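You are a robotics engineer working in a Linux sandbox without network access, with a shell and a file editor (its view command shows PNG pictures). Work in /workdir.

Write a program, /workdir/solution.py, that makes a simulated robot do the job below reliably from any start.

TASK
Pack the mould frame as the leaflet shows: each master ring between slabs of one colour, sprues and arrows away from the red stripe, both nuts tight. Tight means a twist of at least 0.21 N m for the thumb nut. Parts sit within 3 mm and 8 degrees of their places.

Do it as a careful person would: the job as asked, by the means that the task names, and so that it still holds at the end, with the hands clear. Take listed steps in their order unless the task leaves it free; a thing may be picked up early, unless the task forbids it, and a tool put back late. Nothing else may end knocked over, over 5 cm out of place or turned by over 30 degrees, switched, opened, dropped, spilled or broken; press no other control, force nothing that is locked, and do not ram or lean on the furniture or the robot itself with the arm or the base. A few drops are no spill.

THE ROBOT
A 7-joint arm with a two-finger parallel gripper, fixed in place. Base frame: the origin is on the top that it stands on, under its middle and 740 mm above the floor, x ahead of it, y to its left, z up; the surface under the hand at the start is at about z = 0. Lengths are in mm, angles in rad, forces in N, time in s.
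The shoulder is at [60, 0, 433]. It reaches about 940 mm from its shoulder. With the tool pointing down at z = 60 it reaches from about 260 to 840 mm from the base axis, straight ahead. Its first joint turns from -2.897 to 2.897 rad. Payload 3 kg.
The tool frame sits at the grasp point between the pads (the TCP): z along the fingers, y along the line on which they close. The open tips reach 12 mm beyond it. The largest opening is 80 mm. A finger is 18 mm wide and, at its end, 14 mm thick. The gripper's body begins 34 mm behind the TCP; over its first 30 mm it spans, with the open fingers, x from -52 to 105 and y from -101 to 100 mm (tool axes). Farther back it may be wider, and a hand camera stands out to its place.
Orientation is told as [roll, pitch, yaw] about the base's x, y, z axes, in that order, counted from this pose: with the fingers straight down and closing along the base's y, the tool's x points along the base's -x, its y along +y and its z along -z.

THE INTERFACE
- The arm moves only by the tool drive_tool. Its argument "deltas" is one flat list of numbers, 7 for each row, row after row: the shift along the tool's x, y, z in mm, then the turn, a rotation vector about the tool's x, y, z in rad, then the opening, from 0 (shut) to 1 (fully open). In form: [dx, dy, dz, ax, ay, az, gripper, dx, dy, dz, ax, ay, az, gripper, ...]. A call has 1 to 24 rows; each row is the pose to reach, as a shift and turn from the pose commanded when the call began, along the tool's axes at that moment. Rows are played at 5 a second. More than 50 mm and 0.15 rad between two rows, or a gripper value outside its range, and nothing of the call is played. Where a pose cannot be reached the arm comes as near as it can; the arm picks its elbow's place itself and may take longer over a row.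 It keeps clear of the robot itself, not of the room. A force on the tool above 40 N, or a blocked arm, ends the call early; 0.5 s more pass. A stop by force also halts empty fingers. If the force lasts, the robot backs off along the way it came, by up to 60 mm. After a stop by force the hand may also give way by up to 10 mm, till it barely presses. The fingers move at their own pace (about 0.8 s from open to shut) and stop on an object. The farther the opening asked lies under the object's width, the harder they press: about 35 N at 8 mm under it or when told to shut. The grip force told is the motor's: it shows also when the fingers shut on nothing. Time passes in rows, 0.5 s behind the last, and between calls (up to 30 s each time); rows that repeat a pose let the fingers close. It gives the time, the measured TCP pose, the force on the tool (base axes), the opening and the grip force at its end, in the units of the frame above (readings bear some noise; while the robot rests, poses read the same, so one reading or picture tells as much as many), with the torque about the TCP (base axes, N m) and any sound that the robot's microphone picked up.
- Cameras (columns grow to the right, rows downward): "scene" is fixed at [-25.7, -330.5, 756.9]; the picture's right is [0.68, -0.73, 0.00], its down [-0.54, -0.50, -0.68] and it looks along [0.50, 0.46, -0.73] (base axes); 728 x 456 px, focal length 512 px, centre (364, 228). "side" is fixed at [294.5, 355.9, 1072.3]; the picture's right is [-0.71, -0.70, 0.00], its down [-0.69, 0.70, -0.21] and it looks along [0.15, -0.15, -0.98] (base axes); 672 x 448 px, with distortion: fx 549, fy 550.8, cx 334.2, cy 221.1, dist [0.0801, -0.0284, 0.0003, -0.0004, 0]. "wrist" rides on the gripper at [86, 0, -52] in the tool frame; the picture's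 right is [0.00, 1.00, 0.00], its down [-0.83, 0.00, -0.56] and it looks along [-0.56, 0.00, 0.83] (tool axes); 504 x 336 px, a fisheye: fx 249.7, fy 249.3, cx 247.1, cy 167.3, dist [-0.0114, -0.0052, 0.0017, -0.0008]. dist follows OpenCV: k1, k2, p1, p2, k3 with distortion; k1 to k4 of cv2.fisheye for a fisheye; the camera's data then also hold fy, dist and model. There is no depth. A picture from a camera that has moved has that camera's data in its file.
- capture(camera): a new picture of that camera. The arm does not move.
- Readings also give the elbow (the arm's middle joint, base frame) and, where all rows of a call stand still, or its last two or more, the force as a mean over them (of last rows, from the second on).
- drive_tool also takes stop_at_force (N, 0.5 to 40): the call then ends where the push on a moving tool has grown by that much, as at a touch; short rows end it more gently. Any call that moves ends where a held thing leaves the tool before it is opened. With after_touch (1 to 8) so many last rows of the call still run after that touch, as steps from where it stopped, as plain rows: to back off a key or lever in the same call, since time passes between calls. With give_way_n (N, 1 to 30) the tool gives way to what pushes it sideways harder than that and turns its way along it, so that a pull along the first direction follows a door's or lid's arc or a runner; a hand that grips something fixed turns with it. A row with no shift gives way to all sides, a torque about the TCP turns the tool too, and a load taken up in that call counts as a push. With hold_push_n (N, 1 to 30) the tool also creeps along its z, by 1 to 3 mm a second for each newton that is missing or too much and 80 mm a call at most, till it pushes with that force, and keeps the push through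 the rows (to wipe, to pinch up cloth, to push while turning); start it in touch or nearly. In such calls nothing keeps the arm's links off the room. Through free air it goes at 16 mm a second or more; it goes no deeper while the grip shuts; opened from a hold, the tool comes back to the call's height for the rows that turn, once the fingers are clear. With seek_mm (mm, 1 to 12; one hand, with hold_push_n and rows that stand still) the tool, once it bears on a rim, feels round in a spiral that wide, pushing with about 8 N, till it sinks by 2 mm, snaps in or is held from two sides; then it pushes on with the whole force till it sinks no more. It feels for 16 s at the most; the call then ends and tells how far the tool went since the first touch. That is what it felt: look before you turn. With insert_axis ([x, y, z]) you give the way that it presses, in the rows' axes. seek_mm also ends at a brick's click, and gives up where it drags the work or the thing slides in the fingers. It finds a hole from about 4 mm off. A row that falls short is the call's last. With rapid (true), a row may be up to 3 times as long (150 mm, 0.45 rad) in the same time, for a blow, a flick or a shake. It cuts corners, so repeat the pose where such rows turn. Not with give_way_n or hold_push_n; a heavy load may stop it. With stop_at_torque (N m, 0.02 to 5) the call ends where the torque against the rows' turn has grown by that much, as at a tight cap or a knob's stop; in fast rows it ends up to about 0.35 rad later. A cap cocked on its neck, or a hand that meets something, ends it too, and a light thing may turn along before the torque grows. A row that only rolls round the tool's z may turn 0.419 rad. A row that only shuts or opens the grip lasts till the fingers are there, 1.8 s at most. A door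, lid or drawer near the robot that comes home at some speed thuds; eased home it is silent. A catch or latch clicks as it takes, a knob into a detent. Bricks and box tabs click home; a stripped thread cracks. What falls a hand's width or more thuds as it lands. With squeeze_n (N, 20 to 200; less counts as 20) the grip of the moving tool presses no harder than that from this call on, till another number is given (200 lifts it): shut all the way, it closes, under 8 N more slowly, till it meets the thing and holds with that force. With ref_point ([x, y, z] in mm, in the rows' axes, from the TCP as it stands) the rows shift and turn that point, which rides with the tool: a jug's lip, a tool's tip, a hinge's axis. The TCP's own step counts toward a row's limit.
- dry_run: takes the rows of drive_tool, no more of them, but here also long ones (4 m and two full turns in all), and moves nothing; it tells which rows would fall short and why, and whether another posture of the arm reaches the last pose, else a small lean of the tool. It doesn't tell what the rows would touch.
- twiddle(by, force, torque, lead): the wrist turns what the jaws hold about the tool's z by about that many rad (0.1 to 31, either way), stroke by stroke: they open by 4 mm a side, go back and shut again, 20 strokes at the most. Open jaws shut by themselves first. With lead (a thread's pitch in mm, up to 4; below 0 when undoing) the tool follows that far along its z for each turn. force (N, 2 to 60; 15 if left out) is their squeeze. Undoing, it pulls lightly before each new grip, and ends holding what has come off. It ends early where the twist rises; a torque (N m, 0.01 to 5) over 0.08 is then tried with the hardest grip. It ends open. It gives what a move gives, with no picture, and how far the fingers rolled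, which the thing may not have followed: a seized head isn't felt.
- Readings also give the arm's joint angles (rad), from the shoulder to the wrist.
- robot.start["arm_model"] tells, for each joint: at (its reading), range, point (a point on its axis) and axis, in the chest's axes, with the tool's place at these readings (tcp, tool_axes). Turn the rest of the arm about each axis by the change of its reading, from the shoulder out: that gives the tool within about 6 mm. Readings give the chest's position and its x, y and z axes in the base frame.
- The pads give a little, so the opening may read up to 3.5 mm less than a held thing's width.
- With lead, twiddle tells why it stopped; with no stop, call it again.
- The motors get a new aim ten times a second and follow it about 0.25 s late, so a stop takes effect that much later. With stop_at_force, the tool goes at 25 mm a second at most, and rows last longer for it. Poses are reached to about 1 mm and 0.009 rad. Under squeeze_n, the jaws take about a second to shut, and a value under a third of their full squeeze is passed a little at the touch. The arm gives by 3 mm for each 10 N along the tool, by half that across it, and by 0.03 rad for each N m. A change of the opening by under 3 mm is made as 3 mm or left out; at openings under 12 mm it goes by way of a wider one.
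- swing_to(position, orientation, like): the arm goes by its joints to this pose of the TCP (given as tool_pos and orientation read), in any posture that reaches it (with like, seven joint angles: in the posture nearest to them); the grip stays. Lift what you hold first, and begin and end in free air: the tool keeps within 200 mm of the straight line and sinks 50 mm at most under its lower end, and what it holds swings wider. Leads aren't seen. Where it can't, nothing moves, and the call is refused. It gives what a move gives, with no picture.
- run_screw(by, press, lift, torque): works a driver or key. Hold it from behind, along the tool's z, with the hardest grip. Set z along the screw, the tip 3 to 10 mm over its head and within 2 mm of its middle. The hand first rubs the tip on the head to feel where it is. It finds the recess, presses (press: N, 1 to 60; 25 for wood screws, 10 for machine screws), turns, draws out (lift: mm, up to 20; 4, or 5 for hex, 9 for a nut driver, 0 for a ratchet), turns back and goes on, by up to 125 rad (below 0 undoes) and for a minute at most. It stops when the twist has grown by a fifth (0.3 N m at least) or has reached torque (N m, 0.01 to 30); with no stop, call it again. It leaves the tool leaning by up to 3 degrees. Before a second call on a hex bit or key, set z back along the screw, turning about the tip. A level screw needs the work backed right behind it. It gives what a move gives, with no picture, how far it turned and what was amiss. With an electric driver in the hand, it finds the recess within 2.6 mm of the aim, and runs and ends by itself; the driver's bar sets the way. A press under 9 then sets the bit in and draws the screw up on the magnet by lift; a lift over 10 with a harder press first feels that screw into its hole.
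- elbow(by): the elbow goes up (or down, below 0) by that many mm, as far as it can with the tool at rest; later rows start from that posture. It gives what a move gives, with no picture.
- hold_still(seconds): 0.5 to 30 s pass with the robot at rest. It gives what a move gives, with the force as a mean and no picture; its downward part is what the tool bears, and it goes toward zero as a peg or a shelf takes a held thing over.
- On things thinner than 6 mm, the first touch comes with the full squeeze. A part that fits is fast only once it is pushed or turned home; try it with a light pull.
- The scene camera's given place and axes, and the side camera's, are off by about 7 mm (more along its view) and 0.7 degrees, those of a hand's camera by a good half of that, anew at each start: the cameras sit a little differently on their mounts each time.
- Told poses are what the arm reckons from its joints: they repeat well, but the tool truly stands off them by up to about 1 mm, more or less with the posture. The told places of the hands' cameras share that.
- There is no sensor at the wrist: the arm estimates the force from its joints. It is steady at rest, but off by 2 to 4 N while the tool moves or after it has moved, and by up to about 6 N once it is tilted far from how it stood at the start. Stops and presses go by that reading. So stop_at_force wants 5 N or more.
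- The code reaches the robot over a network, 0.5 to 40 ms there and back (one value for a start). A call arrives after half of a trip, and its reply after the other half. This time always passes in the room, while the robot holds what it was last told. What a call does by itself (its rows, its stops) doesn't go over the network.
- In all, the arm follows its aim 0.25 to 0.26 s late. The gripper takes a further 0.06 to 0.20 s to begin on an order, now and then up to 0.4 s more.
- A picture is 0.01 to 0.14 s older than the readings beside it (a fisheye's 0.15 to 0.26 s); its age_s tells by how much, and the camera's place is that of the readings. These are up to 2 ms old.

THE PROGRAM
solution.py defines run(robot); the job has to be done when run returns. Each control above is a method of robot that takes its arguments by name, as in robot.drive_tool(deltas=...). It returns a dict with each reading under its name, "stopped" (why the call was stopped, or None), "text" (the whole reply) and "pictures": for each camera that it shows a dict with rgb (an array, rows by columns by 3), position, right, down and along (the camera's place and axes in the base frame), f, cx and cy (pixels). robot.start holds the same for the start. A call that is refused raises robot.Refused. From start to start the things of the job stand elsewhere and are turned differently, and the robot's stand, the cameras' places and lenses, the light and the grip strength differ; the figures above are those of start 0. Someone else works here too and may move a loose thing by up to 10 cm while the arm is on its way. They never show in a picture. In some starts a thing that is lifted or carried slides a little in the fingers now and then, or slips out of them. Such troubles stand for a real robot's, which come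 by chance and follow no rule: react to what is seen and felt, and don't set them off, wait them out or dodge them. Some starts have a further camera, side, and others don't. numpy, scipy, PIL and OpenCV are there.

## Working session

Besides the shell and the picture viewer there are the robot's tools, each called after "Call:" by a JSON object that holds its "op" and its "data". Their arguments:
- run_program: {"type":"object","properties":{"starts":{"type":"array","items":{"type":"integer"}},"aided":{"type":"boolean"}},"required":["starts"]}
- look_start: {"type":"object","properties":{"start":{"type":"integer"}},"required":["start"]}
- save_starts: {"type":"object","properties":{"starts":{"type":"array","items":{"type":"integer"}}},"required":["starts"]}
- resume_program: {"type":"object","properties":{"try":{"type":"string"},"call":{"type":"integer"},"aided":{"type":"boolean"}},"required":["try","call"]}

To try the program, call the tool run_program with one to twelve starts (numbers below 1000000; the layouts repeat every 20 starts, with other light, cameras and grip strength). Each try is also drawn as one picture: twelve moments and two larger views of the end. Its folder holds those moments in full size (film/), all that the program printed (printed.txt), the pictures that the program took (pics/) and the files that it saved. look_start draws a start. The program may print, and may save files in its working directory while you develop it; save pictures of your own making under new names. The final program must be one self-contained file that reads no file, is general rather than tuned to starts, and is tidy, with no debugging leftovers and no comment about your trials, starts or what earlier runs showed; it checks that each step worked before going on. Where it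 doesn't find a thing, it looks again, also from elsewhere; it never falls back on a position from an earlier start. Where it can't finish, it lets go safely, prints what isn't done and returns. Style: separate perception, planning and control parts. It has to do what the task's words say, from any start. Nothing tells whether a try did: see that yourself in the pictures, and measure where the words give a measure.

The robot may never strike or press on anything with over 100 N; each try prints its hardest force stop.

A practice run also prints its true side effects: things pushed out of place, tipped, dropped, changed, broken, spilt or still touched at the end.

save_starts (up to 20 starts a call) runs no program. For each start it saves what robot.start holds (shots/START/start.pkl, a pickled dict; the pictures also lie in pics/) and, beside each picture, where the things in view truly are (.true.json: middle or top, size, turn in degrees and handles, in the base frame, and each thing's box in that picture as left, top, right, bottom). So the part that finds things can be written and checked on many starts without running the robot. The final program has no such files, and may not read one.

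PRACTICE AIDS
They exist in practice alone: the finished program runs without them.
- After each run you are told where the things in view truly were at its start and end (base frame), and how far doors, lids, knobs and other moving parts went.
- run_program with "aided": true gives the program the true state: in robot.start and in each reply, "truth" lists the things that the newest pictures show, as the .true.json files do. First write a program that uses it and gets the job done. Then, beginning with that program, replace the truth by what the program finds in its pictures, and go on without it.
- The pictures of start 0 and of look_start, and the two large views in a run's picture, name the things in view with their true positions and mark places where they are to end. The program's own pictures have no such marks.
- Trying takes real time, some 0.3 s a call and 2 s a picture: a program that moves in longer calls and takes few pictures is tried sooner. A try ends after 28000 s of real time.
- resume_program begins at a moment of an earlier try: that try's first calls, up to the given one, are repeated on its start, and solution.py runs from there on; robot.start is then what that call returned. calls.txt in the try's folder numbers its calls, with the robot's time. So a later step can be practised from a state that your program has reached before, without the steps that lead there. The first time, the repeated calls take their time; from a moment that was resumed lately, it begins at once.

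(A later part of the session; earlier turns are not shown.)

Call:
{"op": "run_program", "data": {"starts": [12,13,14,15,16,17,18,19,21,25,28,31], "aided": true}}

```text
start 12: the program ran to its end; ended at 659 s after 526 calls; force stops 0; side effects: none; picture: runs/023_start12/film.png
truly, at the start (base frame, mm): guide pin middle [763.0, 193.0, 23.0], turned 78.0 degrees; guide pin middle [751.0, 134.0, 23.0], turned 78.0 degrees; window frame middle [277.0, 6.0, 6.0], turned -109.0 degrees; window frame middle [375.0, -121.0, 6.0], turned -136.0 degrees; pink rubber bed middle [488.0, 338.0, 6.0], turned -101.0 degrees; pink rubber cover middle [746.0, 284.0, 6.0], turned -138.0 degrees; master ring middle [543.0, 252.0, 5.0], turned 141.0 degrees; orange rubber bed middle [556.0, 397.0, 6.0], turned -132.0 degrees; orange rubber cover middle [810.0, 364.0, 6.0], turned -139.0 degrees; master ring middle [424.0, 221.0, 5.0], turned 155.0 degrees; blue rubber bed middle [648.0, 481.0, 6.0], turned -147.0 degrees; blue rubber cover middle [655.0, 250.0, 6.0], turned -154.0 degrees; master ring middle [405.0, 121.0, 5.0], turned 134.0 degrees; press plate middle [625.0, 21.0, 14.0], turned -136.0 degrees; thumb nut middle [497.0, -121.0, 8.0], turned 54.0 degrees; thumb nut middle [432.0, -185.0, 8.0], turned 43.0 degrees
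truly, at the end (base frame, mm): guide pin middle [580.0, 206.0, 24.0], turned 85.0 degrees; guide pin middle [669.0, 175.0, 4.0], turned 55.0 degrees; window frame middle [277.0, 6.0, 6.0], turned -109.0 degrees; window frame middle [375.0, -121.0, 6.0], turned -136.0 degrees; pink rubber bed middle [488.0, 338.0, 6.0], turned -101.0 degrees; pink rubber cover middle [746.0, 284.0, 6.0], turned -138.0 degrees; master ring middle [543.0, 252.0, 5.0], turned 141.0 degrees; orange rubber bed middle [556.0, 397.0, 6.0], turned -132.0 degrees; orange rubber cover middle [810.0, 364.0, 6.0], turned -139.0 degrees; master ring middle [424.0, 221.0, 5.0], turned 155.0 degrees; blue rubber bed middle [648.0, 481.0, 6.0], turned -147.0 degrees; blue rubber cover middle [655.0, 250.0, 6.0], turned -154.0 degrees; master ring middle [405.0, 121.0, 5.0], turned 134.0 degrees; press plate middle [625.0, 21.0, 14.0], turned -136.0 degrees; thumb nut middle [497.0, -121.0, 8.0], turned 54.0 degrees; thumb nut middle [432.0, -185.0, 8.0], turned 43.0 degrees
guide pin: stopped in row 6: the held thing left the tool; the commanded pose is now the measured one
guide pin: no guide pin is to be found
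guide pin: no guide pin is to be found
guide pin: no guide pin is to be found
guide pin: no guide pin is to be found
guide pin: no guide pin is to be found
guide pin: no guide pin is to be found
guide pin: no guide pin is to be found

start 13: the program ran to its end; ended at 1030 s after 784 calls; force stops 0; side effects: none; picture: runs/023_start13/film.png
truly, at the start (base frame, mm): guide pin middle [789.0, 227.0, 23.0], turned 62.0 degrees; guide pin middle [761.0, 174.0, 23.0], turned 62.0 degrees; window frame middle [244.0, 81.0, 6.0], turned -141.0 degrees; window frame middle [351.0, -72.0, 6.0], turned -132.0 degrees; pink rubber bed middle [536.0, 334.0, 6.0], turned -131.0 degrees; pink rubber cover middle [739.0, 280.0, 6.0], turned -136.0 degrees; master ring middle [494.0, 267.0, 5.0], turned 151.0 degrees; orange rubber bed middle [670.0, 327.0, 6.0], turned -144.0 degrees; orange rubber cover middle [805.0, 364.0, 6.0], turned -115.0 degrees; master ring middle [544.0, 252.0, 5.0], turned 136.0 degrees; blue rubber bed middle [666.0, 460.0, 6.0], turned -115.0 degrees; blue rubber cover middle [640.0, 239.0, 6.0], turned -130.0 degrees; master ring middle [418.0, 169.0, 5.0], turned 144.0 degrees; press plate middle [634.0, 35.0, 14.0], turned -133.0 degrees; thumb nut middle [476.0, -97.0, 8.0], turned 63.0 degrees; thumb nut middle [441.0, -158.0, 8.0], turned 36.0 degrees
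truly, at the end (base frame, mm): guide pin middle [484.0, 30.0, 24.0], turned 34.0 degrees; guide pin middle [580.0, 205.0, 24.0], turned 68.0 degrees; window frame middle [532.0, 118.0, 32.0], turned -135.0 degrees; window frame middle [531.0, 117.0, 20.0], turned -135.0 degrees; pink rubber bed middle [573.0, 158.0, 20.0], turned -135.0 degrees; pink rubber cover middle [573.0, 158.0, 32.0], turned -136.0 degrees; master ring middle [535.0, 114.0, 26.0], turned -135.0 degrees; orange rubber bed middle [532.0, 117.0, 20.0], turned -135.0 degrees; orange rubber cover middle [532.0, 117.0, 32.0], turned -135.0 degrees; master ring middle [494.0, 73.0, 26.0], turned -136.0 degrees; blue rubber bed middle [491.0, 77.0, 20.0], turned -135.0 degrees; blue rubber cover middle [491.0, 77.0, 32.0], turned -135.0 degrees; master ring middle [576.0, 155.0, 26.0], turned -136.0 degrees; press plate middle [533.0, 118.0, 52.0], turned -136.0 degrees; thumb nut middle [601.0, 185.0, 52.0], turned -64.0 degrees; thumb nut middle [464.0, 50.0, 52.0], turned -118.0 degrees
window frame: the window frame is gone from its place
pink cover: stopped in row 7: the force on the tool changed by as much as was asked; the commanded pose now lies on the row's line, as far along as the tool got

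start 14: the program ran to its end; ended at 1820 s after 1405 calls; force stops 0; side effects: none; picture: runs/023_start14/film.png
truly, at the start (base frame, mm): guide pin middle [818.0, 211.0, 23.0], turned 58.0 degrees; guide pin middle [787.0, 159.0, 23.0], turned 58.0 degrees; window frame middle [257.0, -16.0, 6.0], turned -139.0 degrees; window frame middle [363.0, -124.0, 6.0], turned -129.0 degrees; pink rubber bed middle [590.0, 317.0, 6.0], turned -126.0 degrees; pink rubber cover middle [742.0, 255.0, 6.0], turned -141.0 degrees; master ring middle [482.0, 270.0, 5.0], turned 129.0 degrees; orange rubber bed middle [548.0, 393.0, 6.0], turned -134.0 degrees; orange rubber cover middle [836.0, 311.0, 6.0], turned -178.0 degrees; master ring middle [456.0, 192.0, 5.0], turned 125.0 degrees; blue rubber bed middle [675.0, 461.0, 6.0], turned -167.0 degrees; blue rubber cover middle [648.0, 243.0, 6.0], turned -136.0 degrees; master ring middle [367.0, 120.0, 5.0], turned 148.0 degrees; press plate middle [622.0, 28.0, 14.0], turned -131.0 degrees; thumb nut middle [515.0, -131.0, 8.0], turned 35.0 degrees; thumb nut middle [488.0, -198.0, 8.0], turned 32.0 degrees
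truly, at the end (base frame, mm): guide pin middle [482.0, 28.0, 24.0], turned 0.0 degrees; guide pin middle [578.0, 204.0, 24.0], turned 90.0 degrees; window frame middle [530.0, 117.0, 32.0], turned -135.0 degrees; window frame middle [530.0, 117.0, 20.0], turned -135.0 degrees; pink rubber bed middle [571.0, 157.0, 20.0], turned -135.0 degrees; pink rubber cover middle [571.0, 158.0, 32.0], turned -135.0 degrees; master ring middle [491.0, 73.0, 26.0], turned -136.0 degrees; orange rubber bed middle [530.0, 117.0, 20.0], turned -135.0 degrees; orange rubber cover middle [530.0, 117.0, 32.0], turned -135.0 degrees; master ring middle [532.0, 113.0, 26.0], turned -136.0 degrees; blue rubber bed middle [488.0, 76.0, 20.0], turned -135.0 degrees; blue rubber cover middle [488.0, 76.0, 32.0], turned -135.0 degrees; master ring middle [574.0, 154.0, 26.0], turned -136.0 degrees; press plate middle [530.0, 117.0, 52.0], turned -135.0 degrees; thumb nut middle [104.0, 5.0, 15.0], turned 28.0 degrees; thumb nut middle [599.0, 184.0, 52.0], turned -152.0 degrees
window frame: the window frame is gone from its place
window frame: stopped in row 1: the held thing left the tool; the commanded pose is now the measured one
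thumb nut: stopped in row 15: the held thing left the tool; the commanded pose is now the measured one
thumb nut: the thumb nut does not sit in its place
thumb nut: no thumb nut is to be found
thumb nut: no thumb nut is to be found
thumb nut: no thumb nut is to be found
thumb nut: no thumb nut is to be found
thumb nut: no thumb nut is to be found
thumb nut: no thumb nut is to be found

start 15: the program ran to its end; ended at 1056 s after 794 calls; force stops 0; side effects: none; picture: runs/023_start15/film.png
truly, at the start (base frame, mm): guide pin middle [769.0, 262.0, 23.0], turned 32.0 degrees; guide pin middle [718.0, 230.0, 23.0], turned 32.0 degrees; window frame middle [234.0, 37.0, 6.0], turned -135.0 degrees; window frame middle [343.0, -94.0, 6.0], turned -135.0 degrees; pink rubber bed middle [465.0, 365.0, 6.0], turned -115.0 degrees; pink rubber cover middle [688.0, 328.0, 6.0], turned -138.0 degrees; master ring middle [371.0, 265.0, 5.0], turned 130.0 degrees; orange rubber bed middle [619.0, 407.0, 6.0], turned -134.0 degrees; orange rubber cover middle [782.0, 401.0, 6.0], turned -128.0 degrees; master ring middle [503.0, 289.0, 5.0], turned 145.0 degrees; blue rubber bed middle [687.0, 455.0, 6.0], turned -105.0 degrees; blue rubber cover middle [614.0, 269.0, 6.0], turned -128.0 degrees; master ring middle [389.0, 203.0, 5.0], turned 137.0 degrees; press plate middle [593.0, 74.0, 14.0], turned -131.0 degrees; thumb nut middle [516.0, -53.0, 8.0], turned 45.0 degrees; thumb nut middle [430.0, -141.0, 8.0], turned 73.0 degrees
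truly, at the end (base frame, mm): guide pin middle [450.0, 64.0, 24.0], turned 20.0 degrees; guide pin middle [545.0, 241.0, 24.0], turned 40.0 degrees; window frame middle [498.0, 154.0, 32.0], turned -135.0 degrees; window frame middle [498.0, 153.0, 20.0], turned -135.0 degrees; pink rubber bed middle [539.0, 194.0, 20.0], turned -135.0 degrees; pink rubber cover middle [538.0, 195.0, 32.0], turned -135.0 degrees; master ring middle [542.0, 191.0, 26.0], turned -134.0 degrees; orange rubber bed middle [498.0, 153.0, 20.0], turned -135.0 degrees; orange rubber cover middle [498.0, 153.0, 32.0], turned -135.0 degrees; master ring middle [460.0, 109.0, 26.0], turned -136.0 degrees; blue rubber bed middle [457.0, 112.0, 20.0], turned -135.0 degrees; blue rubber cover middle [457.0, 113.0, 32.0], turned -135.0 degrees; master ring middle [501.0, 150.0, 26.0], turned -134.0 degrees; press plate middle [498.0, 154.0, 52.0], turned -135.0 degrees; thumb nut middle [430.0, 85.0, 52.0], turned -97.0 degrees; thumb nut middle [565.0, 221.0, 52.0], turned -76.0 degrees
master ring: the master ring is gone from its place

start 16: the program ran to its end; ended at 979 s after 737 calls; force stops 0; side effects: none; picture: runs/023_start16/film.png
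truly, at the start (base frame, mm): guide pin middle [691.0, -345.0, 23.0], turned 21.0 degrees; guide pin middle [635.0, -366.0, 23.0], turned 21.0 degrees; window frame middle [326.0, -59.0, 6.0], turned 175.0 degrees; window frame middle [174.0, -273.0, 6.0], turned 160.0 degrees; pink rubber bed middle [627.0, -173.0, 6.0], turned -165.0 degrees; pink rubber cover middle [717.0, -264.0, 6.0], turned 166.0 degrees; master ring middle [548.0, -111.0, 5.0], turned 100.0 degrees; orange rubber bed middle [646.0, -26.0, 6.0], turned 146.0 degrees; orange rubber cover middle [840.0, -292.0, 6.0], turned 159.0 degrees; master ring middle [453.0, -149.0, 5.0], turned 78.0 degrees; blue rubber bed middle [823.0, -108.0, 6.0], turned -177.0 degrees; blue rubber cover middle [635.0, -261.0, 6.0], turned -169.0 degrees; master ring middle [378.0, -153.0, 5.0], turned 98.0 degrees; press plate middle [437.0, -364.0, 14.0], turned 178.0 degrees; thumb nut middle [282.0, -392.0, 8.0], turned -17.0 degrees; thumb nut middle [200.0, -449.0, 8.0], turned -18.0 degrees
truly, at the end (base frame, mm): guide pin middle [364.0, -273.0, 24.0], turned -10.0 degrees; guide pin middle [555.0, -215.0, 24.0], turned 25.0 degrees; window frame middle [460.0, -243.0, 32.0], turned -180.0 degrees; window frame middle [459.0, -243.0, 20.0], turned -180.0 degrees; pink rubber bed middle [517.0, -244.0, 20.0], turned 180.0 degrees; pink rubber cover middle [518.0, -243.0, 32.0], turned -180.0 degrees; master ring middle [517.0, -248.0, 26.0], turned 179.0 degrees; orange rubber bed middle [459.0, -244.0, 20.0], turned -180.0 degrees; orange rubber cover middle [460.0, -243.0, 32.0], turned -180.0 degrees; master ring middle [459.0, -248.0, 26.0], turned 180.0 degrees; blue rubber bed middle [402.0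, -244.0, 20.0], turned 180.0 degrees; blue rubber cover middle [402.0, -244.0, 32.0], turned -180.0 degrees; master ring middle [402.0, -249.0, 26.0], turned 180.0 degrees; press plate middle [460.0, -243.0, 52.0], turned -180.0 degrees; thumb nut middle [556.0, -244.0, 52.0], turned -157.0 degrees; thumb nut middle [364.0, -244.0, 52.0], turned -11.0 degrees
thumb nut: the thumb nut is gone from its place
thumb nut: stopped in row 8: the held thing left the tool; the commanded pose is now the measured one

start 17: the program ran to its end; ended at 1054 s after 805 calls; force stops 0; side effects: none; picture: runs/023_start17/film.png
truly, at the start (base frame, mm): guide pin middle [805.0, 267.0, 23.0], turned 38.0 degrees; guide pin middle [758.0, 230.0, 23.0], turned 38.0 degrees; window frame middle [233.0, 34.0, 6.0], turned -133.0 degrees; window frame middle [348.0, -87.0, 6.0], turned -132.0 degrees; pink rubber bed middle [435.0, 339.0, 6.0], turned -139.0 degrees; pink rubber cover middle [736.0, 145.0, 6.0], turned -162.0 degrees; master ring middle [428.0, 238.0, 5.0], turned 123.0 degrees; orange rubber bed middle [500.0, 408.0, 6.0], turned -128.0 degrees; orange rubber cover middle [822.0, 336.0, 6.0], turned -133.0 degrees; master ring middle [500.0, 243.0, 5.0], turned 126.0 degrees; blue rubber bed middle [738.0, 388.0, 6.0], turned -115.0 degrees; blue rubber cover middle [683.0, 275.0, 6.0], turned -112.0 degrees; master ring middle [377.0, 167.0, 5.0], turned 123.0 degrees; press plate middle [611.0, 14.0, 14.0], turned -139.0 degrees; thumb nut middle [492.0, -84.0, 8.0], turned 35.0 degrees; thumb nut middle [448.0, -194.0, 8.0], turned 6.0 degrees
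truly, at the end (base frame, mm): guide pin middle [486.0, 29.0, 24.0], turned -25.0 degrees; guide pin middle [580.0, 206.0, 24.0], turned 40.0 degrees; window frame middle [533.0, 118.0, 32.0], turned -135.0 degrees; window frame middle [533.0, 118.0, 20.0], turned -135.0 degrees; pink rubber bed middle [573.0, 159.0, 20.0], turned -135.0 degrees; pink rubber cover middle [574.0, 159.0, 32.0], turned -135.0 degrees; master ring middle [536.0, 115.0, 26.0], turned -135.0 degrees; orange rubber bed middle [532.0, 118.0, 20.0], turned -135.0 degrees; orange rubber cover middle [533.0, 118.0, 32.0], turned -135.0 degrees; master ring middle [495.0, 74.0, 26.0], turned -135.0 degrees; blue rubber bed middle [492.0, 77.0, 20.0], turned -135.0 degrees; blue rubber cover middle [492.0, 78.0, 32.0], turned -135.0 degrees; master ring middle [577.0, 156.0, 26.0], turned -135.0 degrees; press plate middle [533.0, 118.0, 52.0], turned -135.0 degrees; thumb nut middle [601.0, 185.0, 52.0], turned -105.0 degrees; thumb nut middle [465.0, 50.0, 52.0], turned -160.0 degrees
pink bed: the pink bed is gone from its place

start 18: the program ran to its end; ended at 1133 s after 856 calls; force stops 0; side effects: none; picture: runs/023_start18/film.png
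truly, at the start (base frame, mm): guide pin middle [773.0, 218.0, 23.0], turned 46.0 degrees; guide pin middle [731.0, 175.0, 23.0], turned 46.0 degrees; window frame middle [252.0, 45.0, 6.0], turned -141.0 degrees; window frame middle [366.0, -67.0, 6.0], turned -136.0 degrees; pink rubber bed middle [592.0, 299.0, 6.0], turned -113.0 degrees; pink rubber cover middle [705.0, 313.0, 6.0], turned -143.0 degrees; master ring middle [514.0, 329.0, 5.0], turned 124.0 degrees; orange rubber bed middle [549.0, 401.0, 6.0], turned -143.0 degrees; orange rubber cover middle [804.0, 359.0, 6.0], turned -160.0 degrees; master ring middle [417.0, 225.0, 5.0], turned 121.0 degrees; blue rubber bed middle [683.0, 504.0, 6.0], turned -155.0 degrees; blue rubber cover middle [671.0, 220.0, 6.0], turned -129.0 degrees; master ring middle [357.0, 181.0, 5.0], turned 113.0 degrees; press plate middle [587.0, 61.0, 14.0], turned -138.0 degrees; thumb nut middle [504.0, -65.0, 8.0], turned 63.0 degrees; thumb nut middle [416.0, -168.0, 8.0], turned 45.0 degrees
truly, at the end (base frame, mm): guide pin middle [450.0, 64.0, 24.0], turned 35.0 degrees; guide pin middle [545.0, 240.0, 24.0], turned 85.0 degrees; window frame middle [498.0, 153.0, 32.0], turned -135.0 degrees; window frame middle [498.0, 153.0, 20.0], turned -135.0 degrees; pink rubber bed middle [539.0, 194.0, 20.0], turned -135.0 degrees; pink rubber cover middle [539.0, 194.0, 32.0], turned -135.0 degrees; master ring middle [460.0, 108.0, 26.0], turned -135.0 degrees; orange rubber bed middle [498.0, 152.0, 20.0], turned -135.0 degrees; orange rubber cover middle [497.0, 153.0, 32.0], turned -135.0 degrees; master ring middle [500.0, 150.0, 26.0], turned -135.0 degrees; blue rubber bed middle [457.0, 112.0, 20.0],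 turned -135.0 degrees; blue rubber cover middle [457.0, 112.0, 32.0], turned -135.0 degrees; master ring middle [542.0, 191.0, 26.0], turned -137.0 degrees; press plate middle [498.0, 153.0, 52.0], turned -135.0 degrees; thumb nut middle [430.0, 85.0, 52.0], turned -89.0 degrees; thumb nut middle [566.0, 220.0, 52.0], turned -124.0 degrees
window frame: stopped in row 1: the held thing left the tool; the commanded pose is now the measured one
window frame: the fingers are empty
window frame: stopped in row 4: the held thing left the tool; the commanded pose is now the measured one
master ring: stopped in row 10: the held thing left the tool; the commanded pose is now the measured one

start 19: the program ran to its end; ended at 1100 s after 855 calls; force stops 1, the hardest at 40 N; side effects: none; picture: runs/023_start19/film.png
truly, at the start (base frame, mm): guide pin middle [743.0, 272.0, 23.0], turned 59.0 degrees; guide pin middle [712.0, 221.0, 23.0], turned 59.0 degrees; window frame middle [262.0, 29.0, 6.0], turned -134.0 degrees; window frame middle [338.0, -63.0, 6.0], turned -138.0 degrees; pink rubber bed middle [405.0, 377.0, 6.0], turned -126.0 degrees; pink rubber cover middle [674.0, 337.0, 6.0], turned -143.0 degrees; master ring middle [463.0, 308.0, 5.0], turned 112.0 degrees; orange rubber bed middle [572.0, 359.0, 6.0], turned -106.0 degrees; orange rubber cover middle [768.0, 341.0, 6.0], turned -132.0 degrees; master ring middle [433.0, 227.0, 5.0], turned 105.0 degrees; blue rubber bed middle [730.0, 432.0, 6.0], turned -162.0 degrees; blue rubber cover middle [628.0, 275.0, 6.0], turned -131.0 degrees; master ring middle [385.0, 261.0, 5.0], turned 144.0 degrees; press plate middle [595.0, 71.0, 14.0], turned -130.0 degrees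; thumb nut middle [472.0, -77.0, 8.0], turned 60.0 degrees; thumb nut middle [417.0, -122.0, 8.0], turned 67.0 degrees
truly, at the end (base frame, mm): guide pin middle [450.0, 64.0, 24.0], turned 50.0 degrees; guide pin middle [545.0, 241.0, 24.0], turned 56.0 degrees; window frame middle [497.0, 153.0, 32.0], turned -135.0 degrees; window frame middle [497.0, 153.0, 20.0], turned -135.0 degrees; pink rubber bed middle [538.0, 193.0, 20.0], turned -135.0 degrees; pink rubber cover middle [538.0, 194.0, 32.0], turned -135.0 degrees; master ring middle [460.0, 108.0, 26.0], turned -135.0 degrees; orange rubber bed middle [498.0, 152.0, 20.0], turned -135.0 degrees; orange rubber cover middle [497.0, 152.0, 32.0], turned -135.0 degrees; master ring middle [542.0, 190.0, 26.0], turned -135.0 degrees; blue rubber bed middle [457.0, 112.0, 20.0], turned -135.0 degrees; blue rubber cover middle [456.0, 112.0, 32.0], turned -135.0 degrees; master ring middle [500.0, 149.0, 26.0], turned -135.0 degrees; press plate middle [497.0, 152.0, 52.0], turned -135.0 degrees; thumb nut middle [565.0, 220.0, 52.0], turned -73.0 degrees; thumb nut middle [430.0, 84.0, 52.0], turned -12.0 degrees
window frame: stopped in row 2: the held thing left the tool; the commanded pose is now the measured one
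window frame: the fingers are empty
master ring: stopped in row 11: the held thing left the tool; the commanded pose is now the measured one
thumb nut: stopped in row 5: the force on the tool passed its limit at 40 N (the readings are from after the stop); the commanded pose is now the measured one
thumb nut: stopped in row 14: the held thing left the tool; the commanded pose is now the measured one

start 21: the program ran to its end; ended at 1043 s after 794 calls; force stops 0; side effects: none; picture: runs/023_start21/film.png
truly, at the start (base frame, mm): guide pin middle [739.0, 236.0, 23.0], turned 47.0 degrees; guide pin middle [699.0, 192.0, 23.0], turned 47.0 degrees; window frame middle [270.0, 17.0, 6.0], turned -137.0 degrees; window frame middle [342.0, -67.0, 6.0], turned -135.0 degrees; pink rubber bed middle [444.0, 356.0, 6.0], turned -151.0 degrees; pink rubber cover middle [696.0, 314.0, 6.0], turned -122.0 degrees; master ring middle [535.0, 316.0, 5.0], turned 132.0 degrees; orange rubber bed middle [551.0, 394.0, 6.0], turned -139.0 degrees; orange rubber cover middle [832.0, 290.0, 6.0], turned -172.0 degrees; master ring middle [393.0, 257.0, 5.0], turned 117.0 degrees; blue rubber bed middle [758.0, 364.0, 6.0], turned -106.0 degrees; blue rubber cover middle [631.0, 254.0, 6.0], turned -133.0 degrees; master ring middle [359.0, 164.0, 5.0], turned 110.0 degrees; press plate middle [577.0, 57.0, 14.0], turned -139.0 degrees; thumb nut middle [458.0, -74.0, 8.0], turned 54.0 degrees; thumb nut middle [435.0, -169.0, 8.0], turned 47.0 degrees
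truly, at the end (base frame, mm): guide pin middle [449.0, 65.0, 24.0], turned 35.0 degrees; guide pin middle [545.0, 241.0, 24.0], turned 55.0 degrees; window frame middle [498.0, 153.0, 32.0], turned -135.0 degrees; window frame middle [497.0, 153.0, 20.0], turned -135.0 degrees; pink rubber bed middle [538.0, 194.0, 20.0], turned -135.0 degrees; pink rubber cover middle [538.0, 194.0, 32.0], turned -135.0 degrees; master ring middle [460.0, 110.0, 26.0], turned -136.0 degrees; orange rubber bed middle [497.0, 153.0, 20.0], turned -135.0 degrees; orange rubber cover middle [498.0, 153.0, 32.0], turned -135.0 degrees; master ring middle [541.0, 191.0, 26.0], turned -135.0 degrees; blue rubber bed middle [456.0, 113.0, 20.0], turned -135.0 degrees; blue rubber cover middle [456.0, 113.0, 32.0], turned -135.0 degrees; master ring middle [501.0, 150.0, 26.0], turned -135.0 degrees; press plate middle [497.0, 154.0, 52.0], turned -136.0 degrees; thumb nut middle [565.0, 220.0, 52.0], turned -81.0 degrees; thumb nut middle [429.0, 86.0, 52.0], turned -145.0 degrees
window frame: the window frame is gone from its place

start 25: the program ran to its end; ended at 1010 s after 777 calls; force stops 0; side effects: none; picture: runs/023_start25/film.png
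truly, at the start (base frame, mm): guide pin middle [722.0, -333.0, 23.0], turned 25.0 degrees; guide pin middle [667.0, -359.0, 23.0], turned 25.0 degrees; window frame middle [317.0, -66.0, 6.0], turned -179.0 degrees; window frame middle [182.0, -242.0, 6.0], turned 151.0 degrees; pink rubber bed middle [612.0, -118.0, 6.0], turned 168.0 degrees; pink rubber cover middle [706.0, -239.0, 6.0], turned -174.0 degrees; master ring middle [530.0, -129.0, 5.0], turned 86.0 degrees; orange rubber bed middle [728.0, -92.0, 6.0], turned 167.0 degrees; orange rubber cover middle [837.0, -271.0, 6.0], turned 157.0 degrees; master ring middle [455.0, -152.0, 5.0], turned 95.0 degrees; blue rubber bed middle [815.0, -140.0, 6.0], turned -161.0 degrees; blue rubber cover middle [640.0, -251.0, 6.0], turned -178.0 degrees; master ring middle [374.0, -155.0, 5.0], turned 87.0 degrees; press plate middle [460.0, -374.0, 14.0], turned 180.0 degrees; thumb nut middle [271.0, -369.0, 8.0], turned 1.0 degrees; thumb nut middle [193.0, -429.0, 8.0], turned 12.0 degrees
truly, at the end (base frame, mm): guide pin middle [363.0, -272.0, 24.0], turned 18.0 degrees; guide pin middle [555.0, -215.0, 24.0], turned 24.0 degrees; window frame middle [460.0, -243.0, 20.0], turned 180.0 degrees; window frame middle [460.0, -243.0, 32.0], turned 180.0 degrees; pink rubber bed middle [518.0, -243.0, 20.0], turned 179.0 degrees; pink rubber cover middle [518.0, -243.0, 32.0], turned 180.0 degrees; master ring middle [459.0, -247.0, 26.0], turned 179.0 degrees; orange rubber bed middle [459.0, -243.0, 20.0], turned 180.0 degrees; orange rubber cover middle [460.0, -243.0, 32.0], turned 180.0 degrees; master ring middle [517.0, -247.0, 26.0], turned 179.0 degrees; blue rubber bed middle [402.0, -242.0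, 20.0], turned 180.0 degrees; blue rubber cover middle [402.0, -242.0, 32.0], turned 180.0 degrees; master ring middle [402.0, -247.0, 26.0], turned 179.0 degrees; press plate middle [460.0, -243.0, 52.0], turned 179.0 degrees; thumb nut middle [555.0, -244.0, 52.0], turned -142.0 degrees; thumb nut middle [363.0, -243.0, 52.0], turned 171.0 degrees
window frame: the window frame is gone from its place

start 28: the program ran to its end; ended at 1094 s after 794 calls; force stops 1, the hardest at 40 N; side effects: none; picture: runs/023_start28/film.png
truly, at the start (base frame, mm): guide pin middle [358.0, 748.0, 23.0], turned 87.0 degrees; guide pin middle [356.0, 688.0, 23.0], turned 87.0 degrees; window frame middle [54.0, 315.0, 6.0], turned -90.0 degrees; window frame middle [275.0, 192.0, 6.0], turned -80.0 degrees; pink rubber bed middle [91.0, 626.0, 6.0], turned -60.0 degrees; pink rubber cover middle [280.0, 706.0, 6.0], turned -96.0 degrees; master ring middle [75.0, 506.0, 5.0], turned 146.0 degrees; orange rubber bed middle [122.0, 714.0, 6.0], turned -93.0 degrees; orange rubber cover middle [275.0, 787.0, 6.0], turned -124.0 degrees; master ring middle [155.0, 468.0, 5.0], turned -171.0 degrees; blue rubber bed middle [120.0, 813.0, 6.0], turned -105.0 degrees; blue rubber cover middle [265.0, 628.0, 6.0], turned -87.0 degrees; master ring middle [128.0, 364.0, 5.0], turned -176.0 degrees; press plate middle [364.0, 442.0, 14.0], turned -87.0 degrees; thumb nut middle [371.0, 294.0, 8.0], turned 89.0 degrees; thumb nut middle [388.0, 240.0, 8.0], turned 77.0 degrees
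truly, at the end (base frame, mm): guide pin middle [271.0, 363.0, 24.0], turned 4.0 degrees; guide pin middle [215.0, 556.0, 24.0], turned 54.0 degrees; window frame middle [243.0, 460.0, 32.0], turned -91.0 degrees; window frame middle [243.0, 460.0, 20.0], turned -91.0 degrees; pink rubber bed middle [243.0, 518.0, 20.0], turned -90.0 degrees; pink rubber cover middle [243.0, 518.0, 32.0], turned -91.0 degrees; master ring middle [248.0, 517.0, 26.0], turned -91.0 degrees; orange rubber bed middle [243.0, 460.0, 20.0], turned -90.0 degrees; orange rubber cover middle [243.0, 460.0, 32.0], turned -90.0 degrees; master ring middle [248.0, 460.0, 26.0], turned -91.0 degrees; blue rubber bed middle [242.0, 402.0, 20.0], turned -90.0 degrees; blue rubber cover middle [242.0, 402.0, 32.0], turned -91.0 degrees; master ring middle [247.0, 402.0, 26.0], turned -91.0 degrees; press plate middle [243.0, 460.0, 52.0], turned -91.0 degrees; thumb nut middle [244.0, 555.0, 52.0], turned -30.0 degrees; thumb nut middle [242.0, 363.0, 52.0], turned 48.0 degrees
master ring: stopped in row 6: the force on the tool changed by as much as was asked; the commanded pose now lies on the row's line, as far along as the tool got
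window frame: stopped in row 2: the held thing left the tool; the commanded pose is now the measured one
orange cover: stopped in row 4: the held thing left the tool; the commanded pose is now the measured one
orange cover: the fingers are empty
thumb nut: stopped in row 6: the force on the tool passed its limit at 40 N (the readings are from after the stop); the commanded pose is now the measured one
thumb nut: stopped in row 23: the held thing left the tool; the commanded pose is now the measured one

start 31: the program ran to its end; ended at 930 s after 726 calls; force stops 0; side effects: none; picture: runs/023_start31/film.png
truly, at the start (base frame, mm): guide pin middle [780.0, 209.0, 23.0], turned 42.0 degrees; guide pin middle [735.0, 169.0, 23.0], turned 42.0 degrees; window frame middle [256.0, -1.0, 6.0], turned -116.0 degrees; window frame middle [366.0, -129.0, 6.0], turned -134.0 degrees; pink rubber bed middle [487.0, 350.0, 6.0], turned -117.0 degrees; pink rubber cover middle [733.0, 293.0, 6.0], turned -137.0 degrees; master ring middle [561.0, 283.0, 5.0], turned 125.0 degrees; orange rubber bed middle [547.0, 429.0, 6.0], turned -172.0 degrees; orange rubber cover middle [773.0, 356.0, 6.0], turned -112.0 degrees; master ring middle [487.0, 236.0, 5.0], turned 164.0 degrees; blue rubber bed middle [631.0, 480.0, 6.0], turned -106.0 degrees; blue rubber cover middle [681.0, 220.0, 6.0], turned -128.0 degrees; master ring middle [421.0, 204.0, 5.0], turned 110.0 degrees; press plate middle [640.0, 45.0, 14.0], turned -134.0 degrees; thumb nut middle [517.0, -131.0, 8.0], turned 52.0 degrees; thumb nut middle [469.0, -204.0, 8.0], turned 31.0 degrees
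truly, at the end (base frame, mm): guide pin middle [485.0, 29.0, 24.0], turned 34.0 degrees; guide pin middle [580.0, 206.0, 24.0], turned 55.0 degrees; window frame middle [533.0, 118.0, 32.0], turned -135.0 degrees; window frame middle [533.0, 118.0, 20.0], turned -135.0 degrees; pink rubber bed middle [574.0, 158.0, 20.0], turned -135.0 degrees; pink rubber cover middle [574.0, 158.0, 32.0], turned -135.0 degrees; master ring middle [537.0, 114.0, 26.0], turned -135.0 degrees; orange rubber bed middle [533.0, 117.0, 20.0], turned -135.0 degrees; orange rubber cover middle [533.0, 118.0, 32.0], turned -135.0 degrees; master ring middle [495.0, 73.0, 26.0], turned -136.0 degrees; blue rubber bed middle [492.0, 77.0, 20.0], turned -136.0 degrees; blue rubber cover middle [492.0, 77.0, 32.0], turned -135.0 degrees; master ring middle [577.0, 155.0, 26.0], turned -135.0 degrees; press plate middle [533.0, 118.0, 52.0], turned -135.0 degrees; thumb nut middle [465.0, 49.0, 52.0], turned -105.0 degrees; thumb nut middle [601.0, 185.0, 52.0], turned -157.0 degrees
```

```bash
cd /workdir && ls runs | tail -20 && wc -l src/*.py
```

```text
021_start3
021_start4
021_start5
021_start6
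021_start7
021_start8
021_start9
022_start11
023_start12
023_start13
023_start14
023_start15
023_start16
023_start17
023_start18
023_start19
023_start21
023_start25
023_start28
023_start31
   93 src/00_head.py
  240 src/10_models.py
  394 src/20_perception.py
  268 src/30_planning.py
  154 src/40_control.py
  371 src/50_job.py
 1520 total
```

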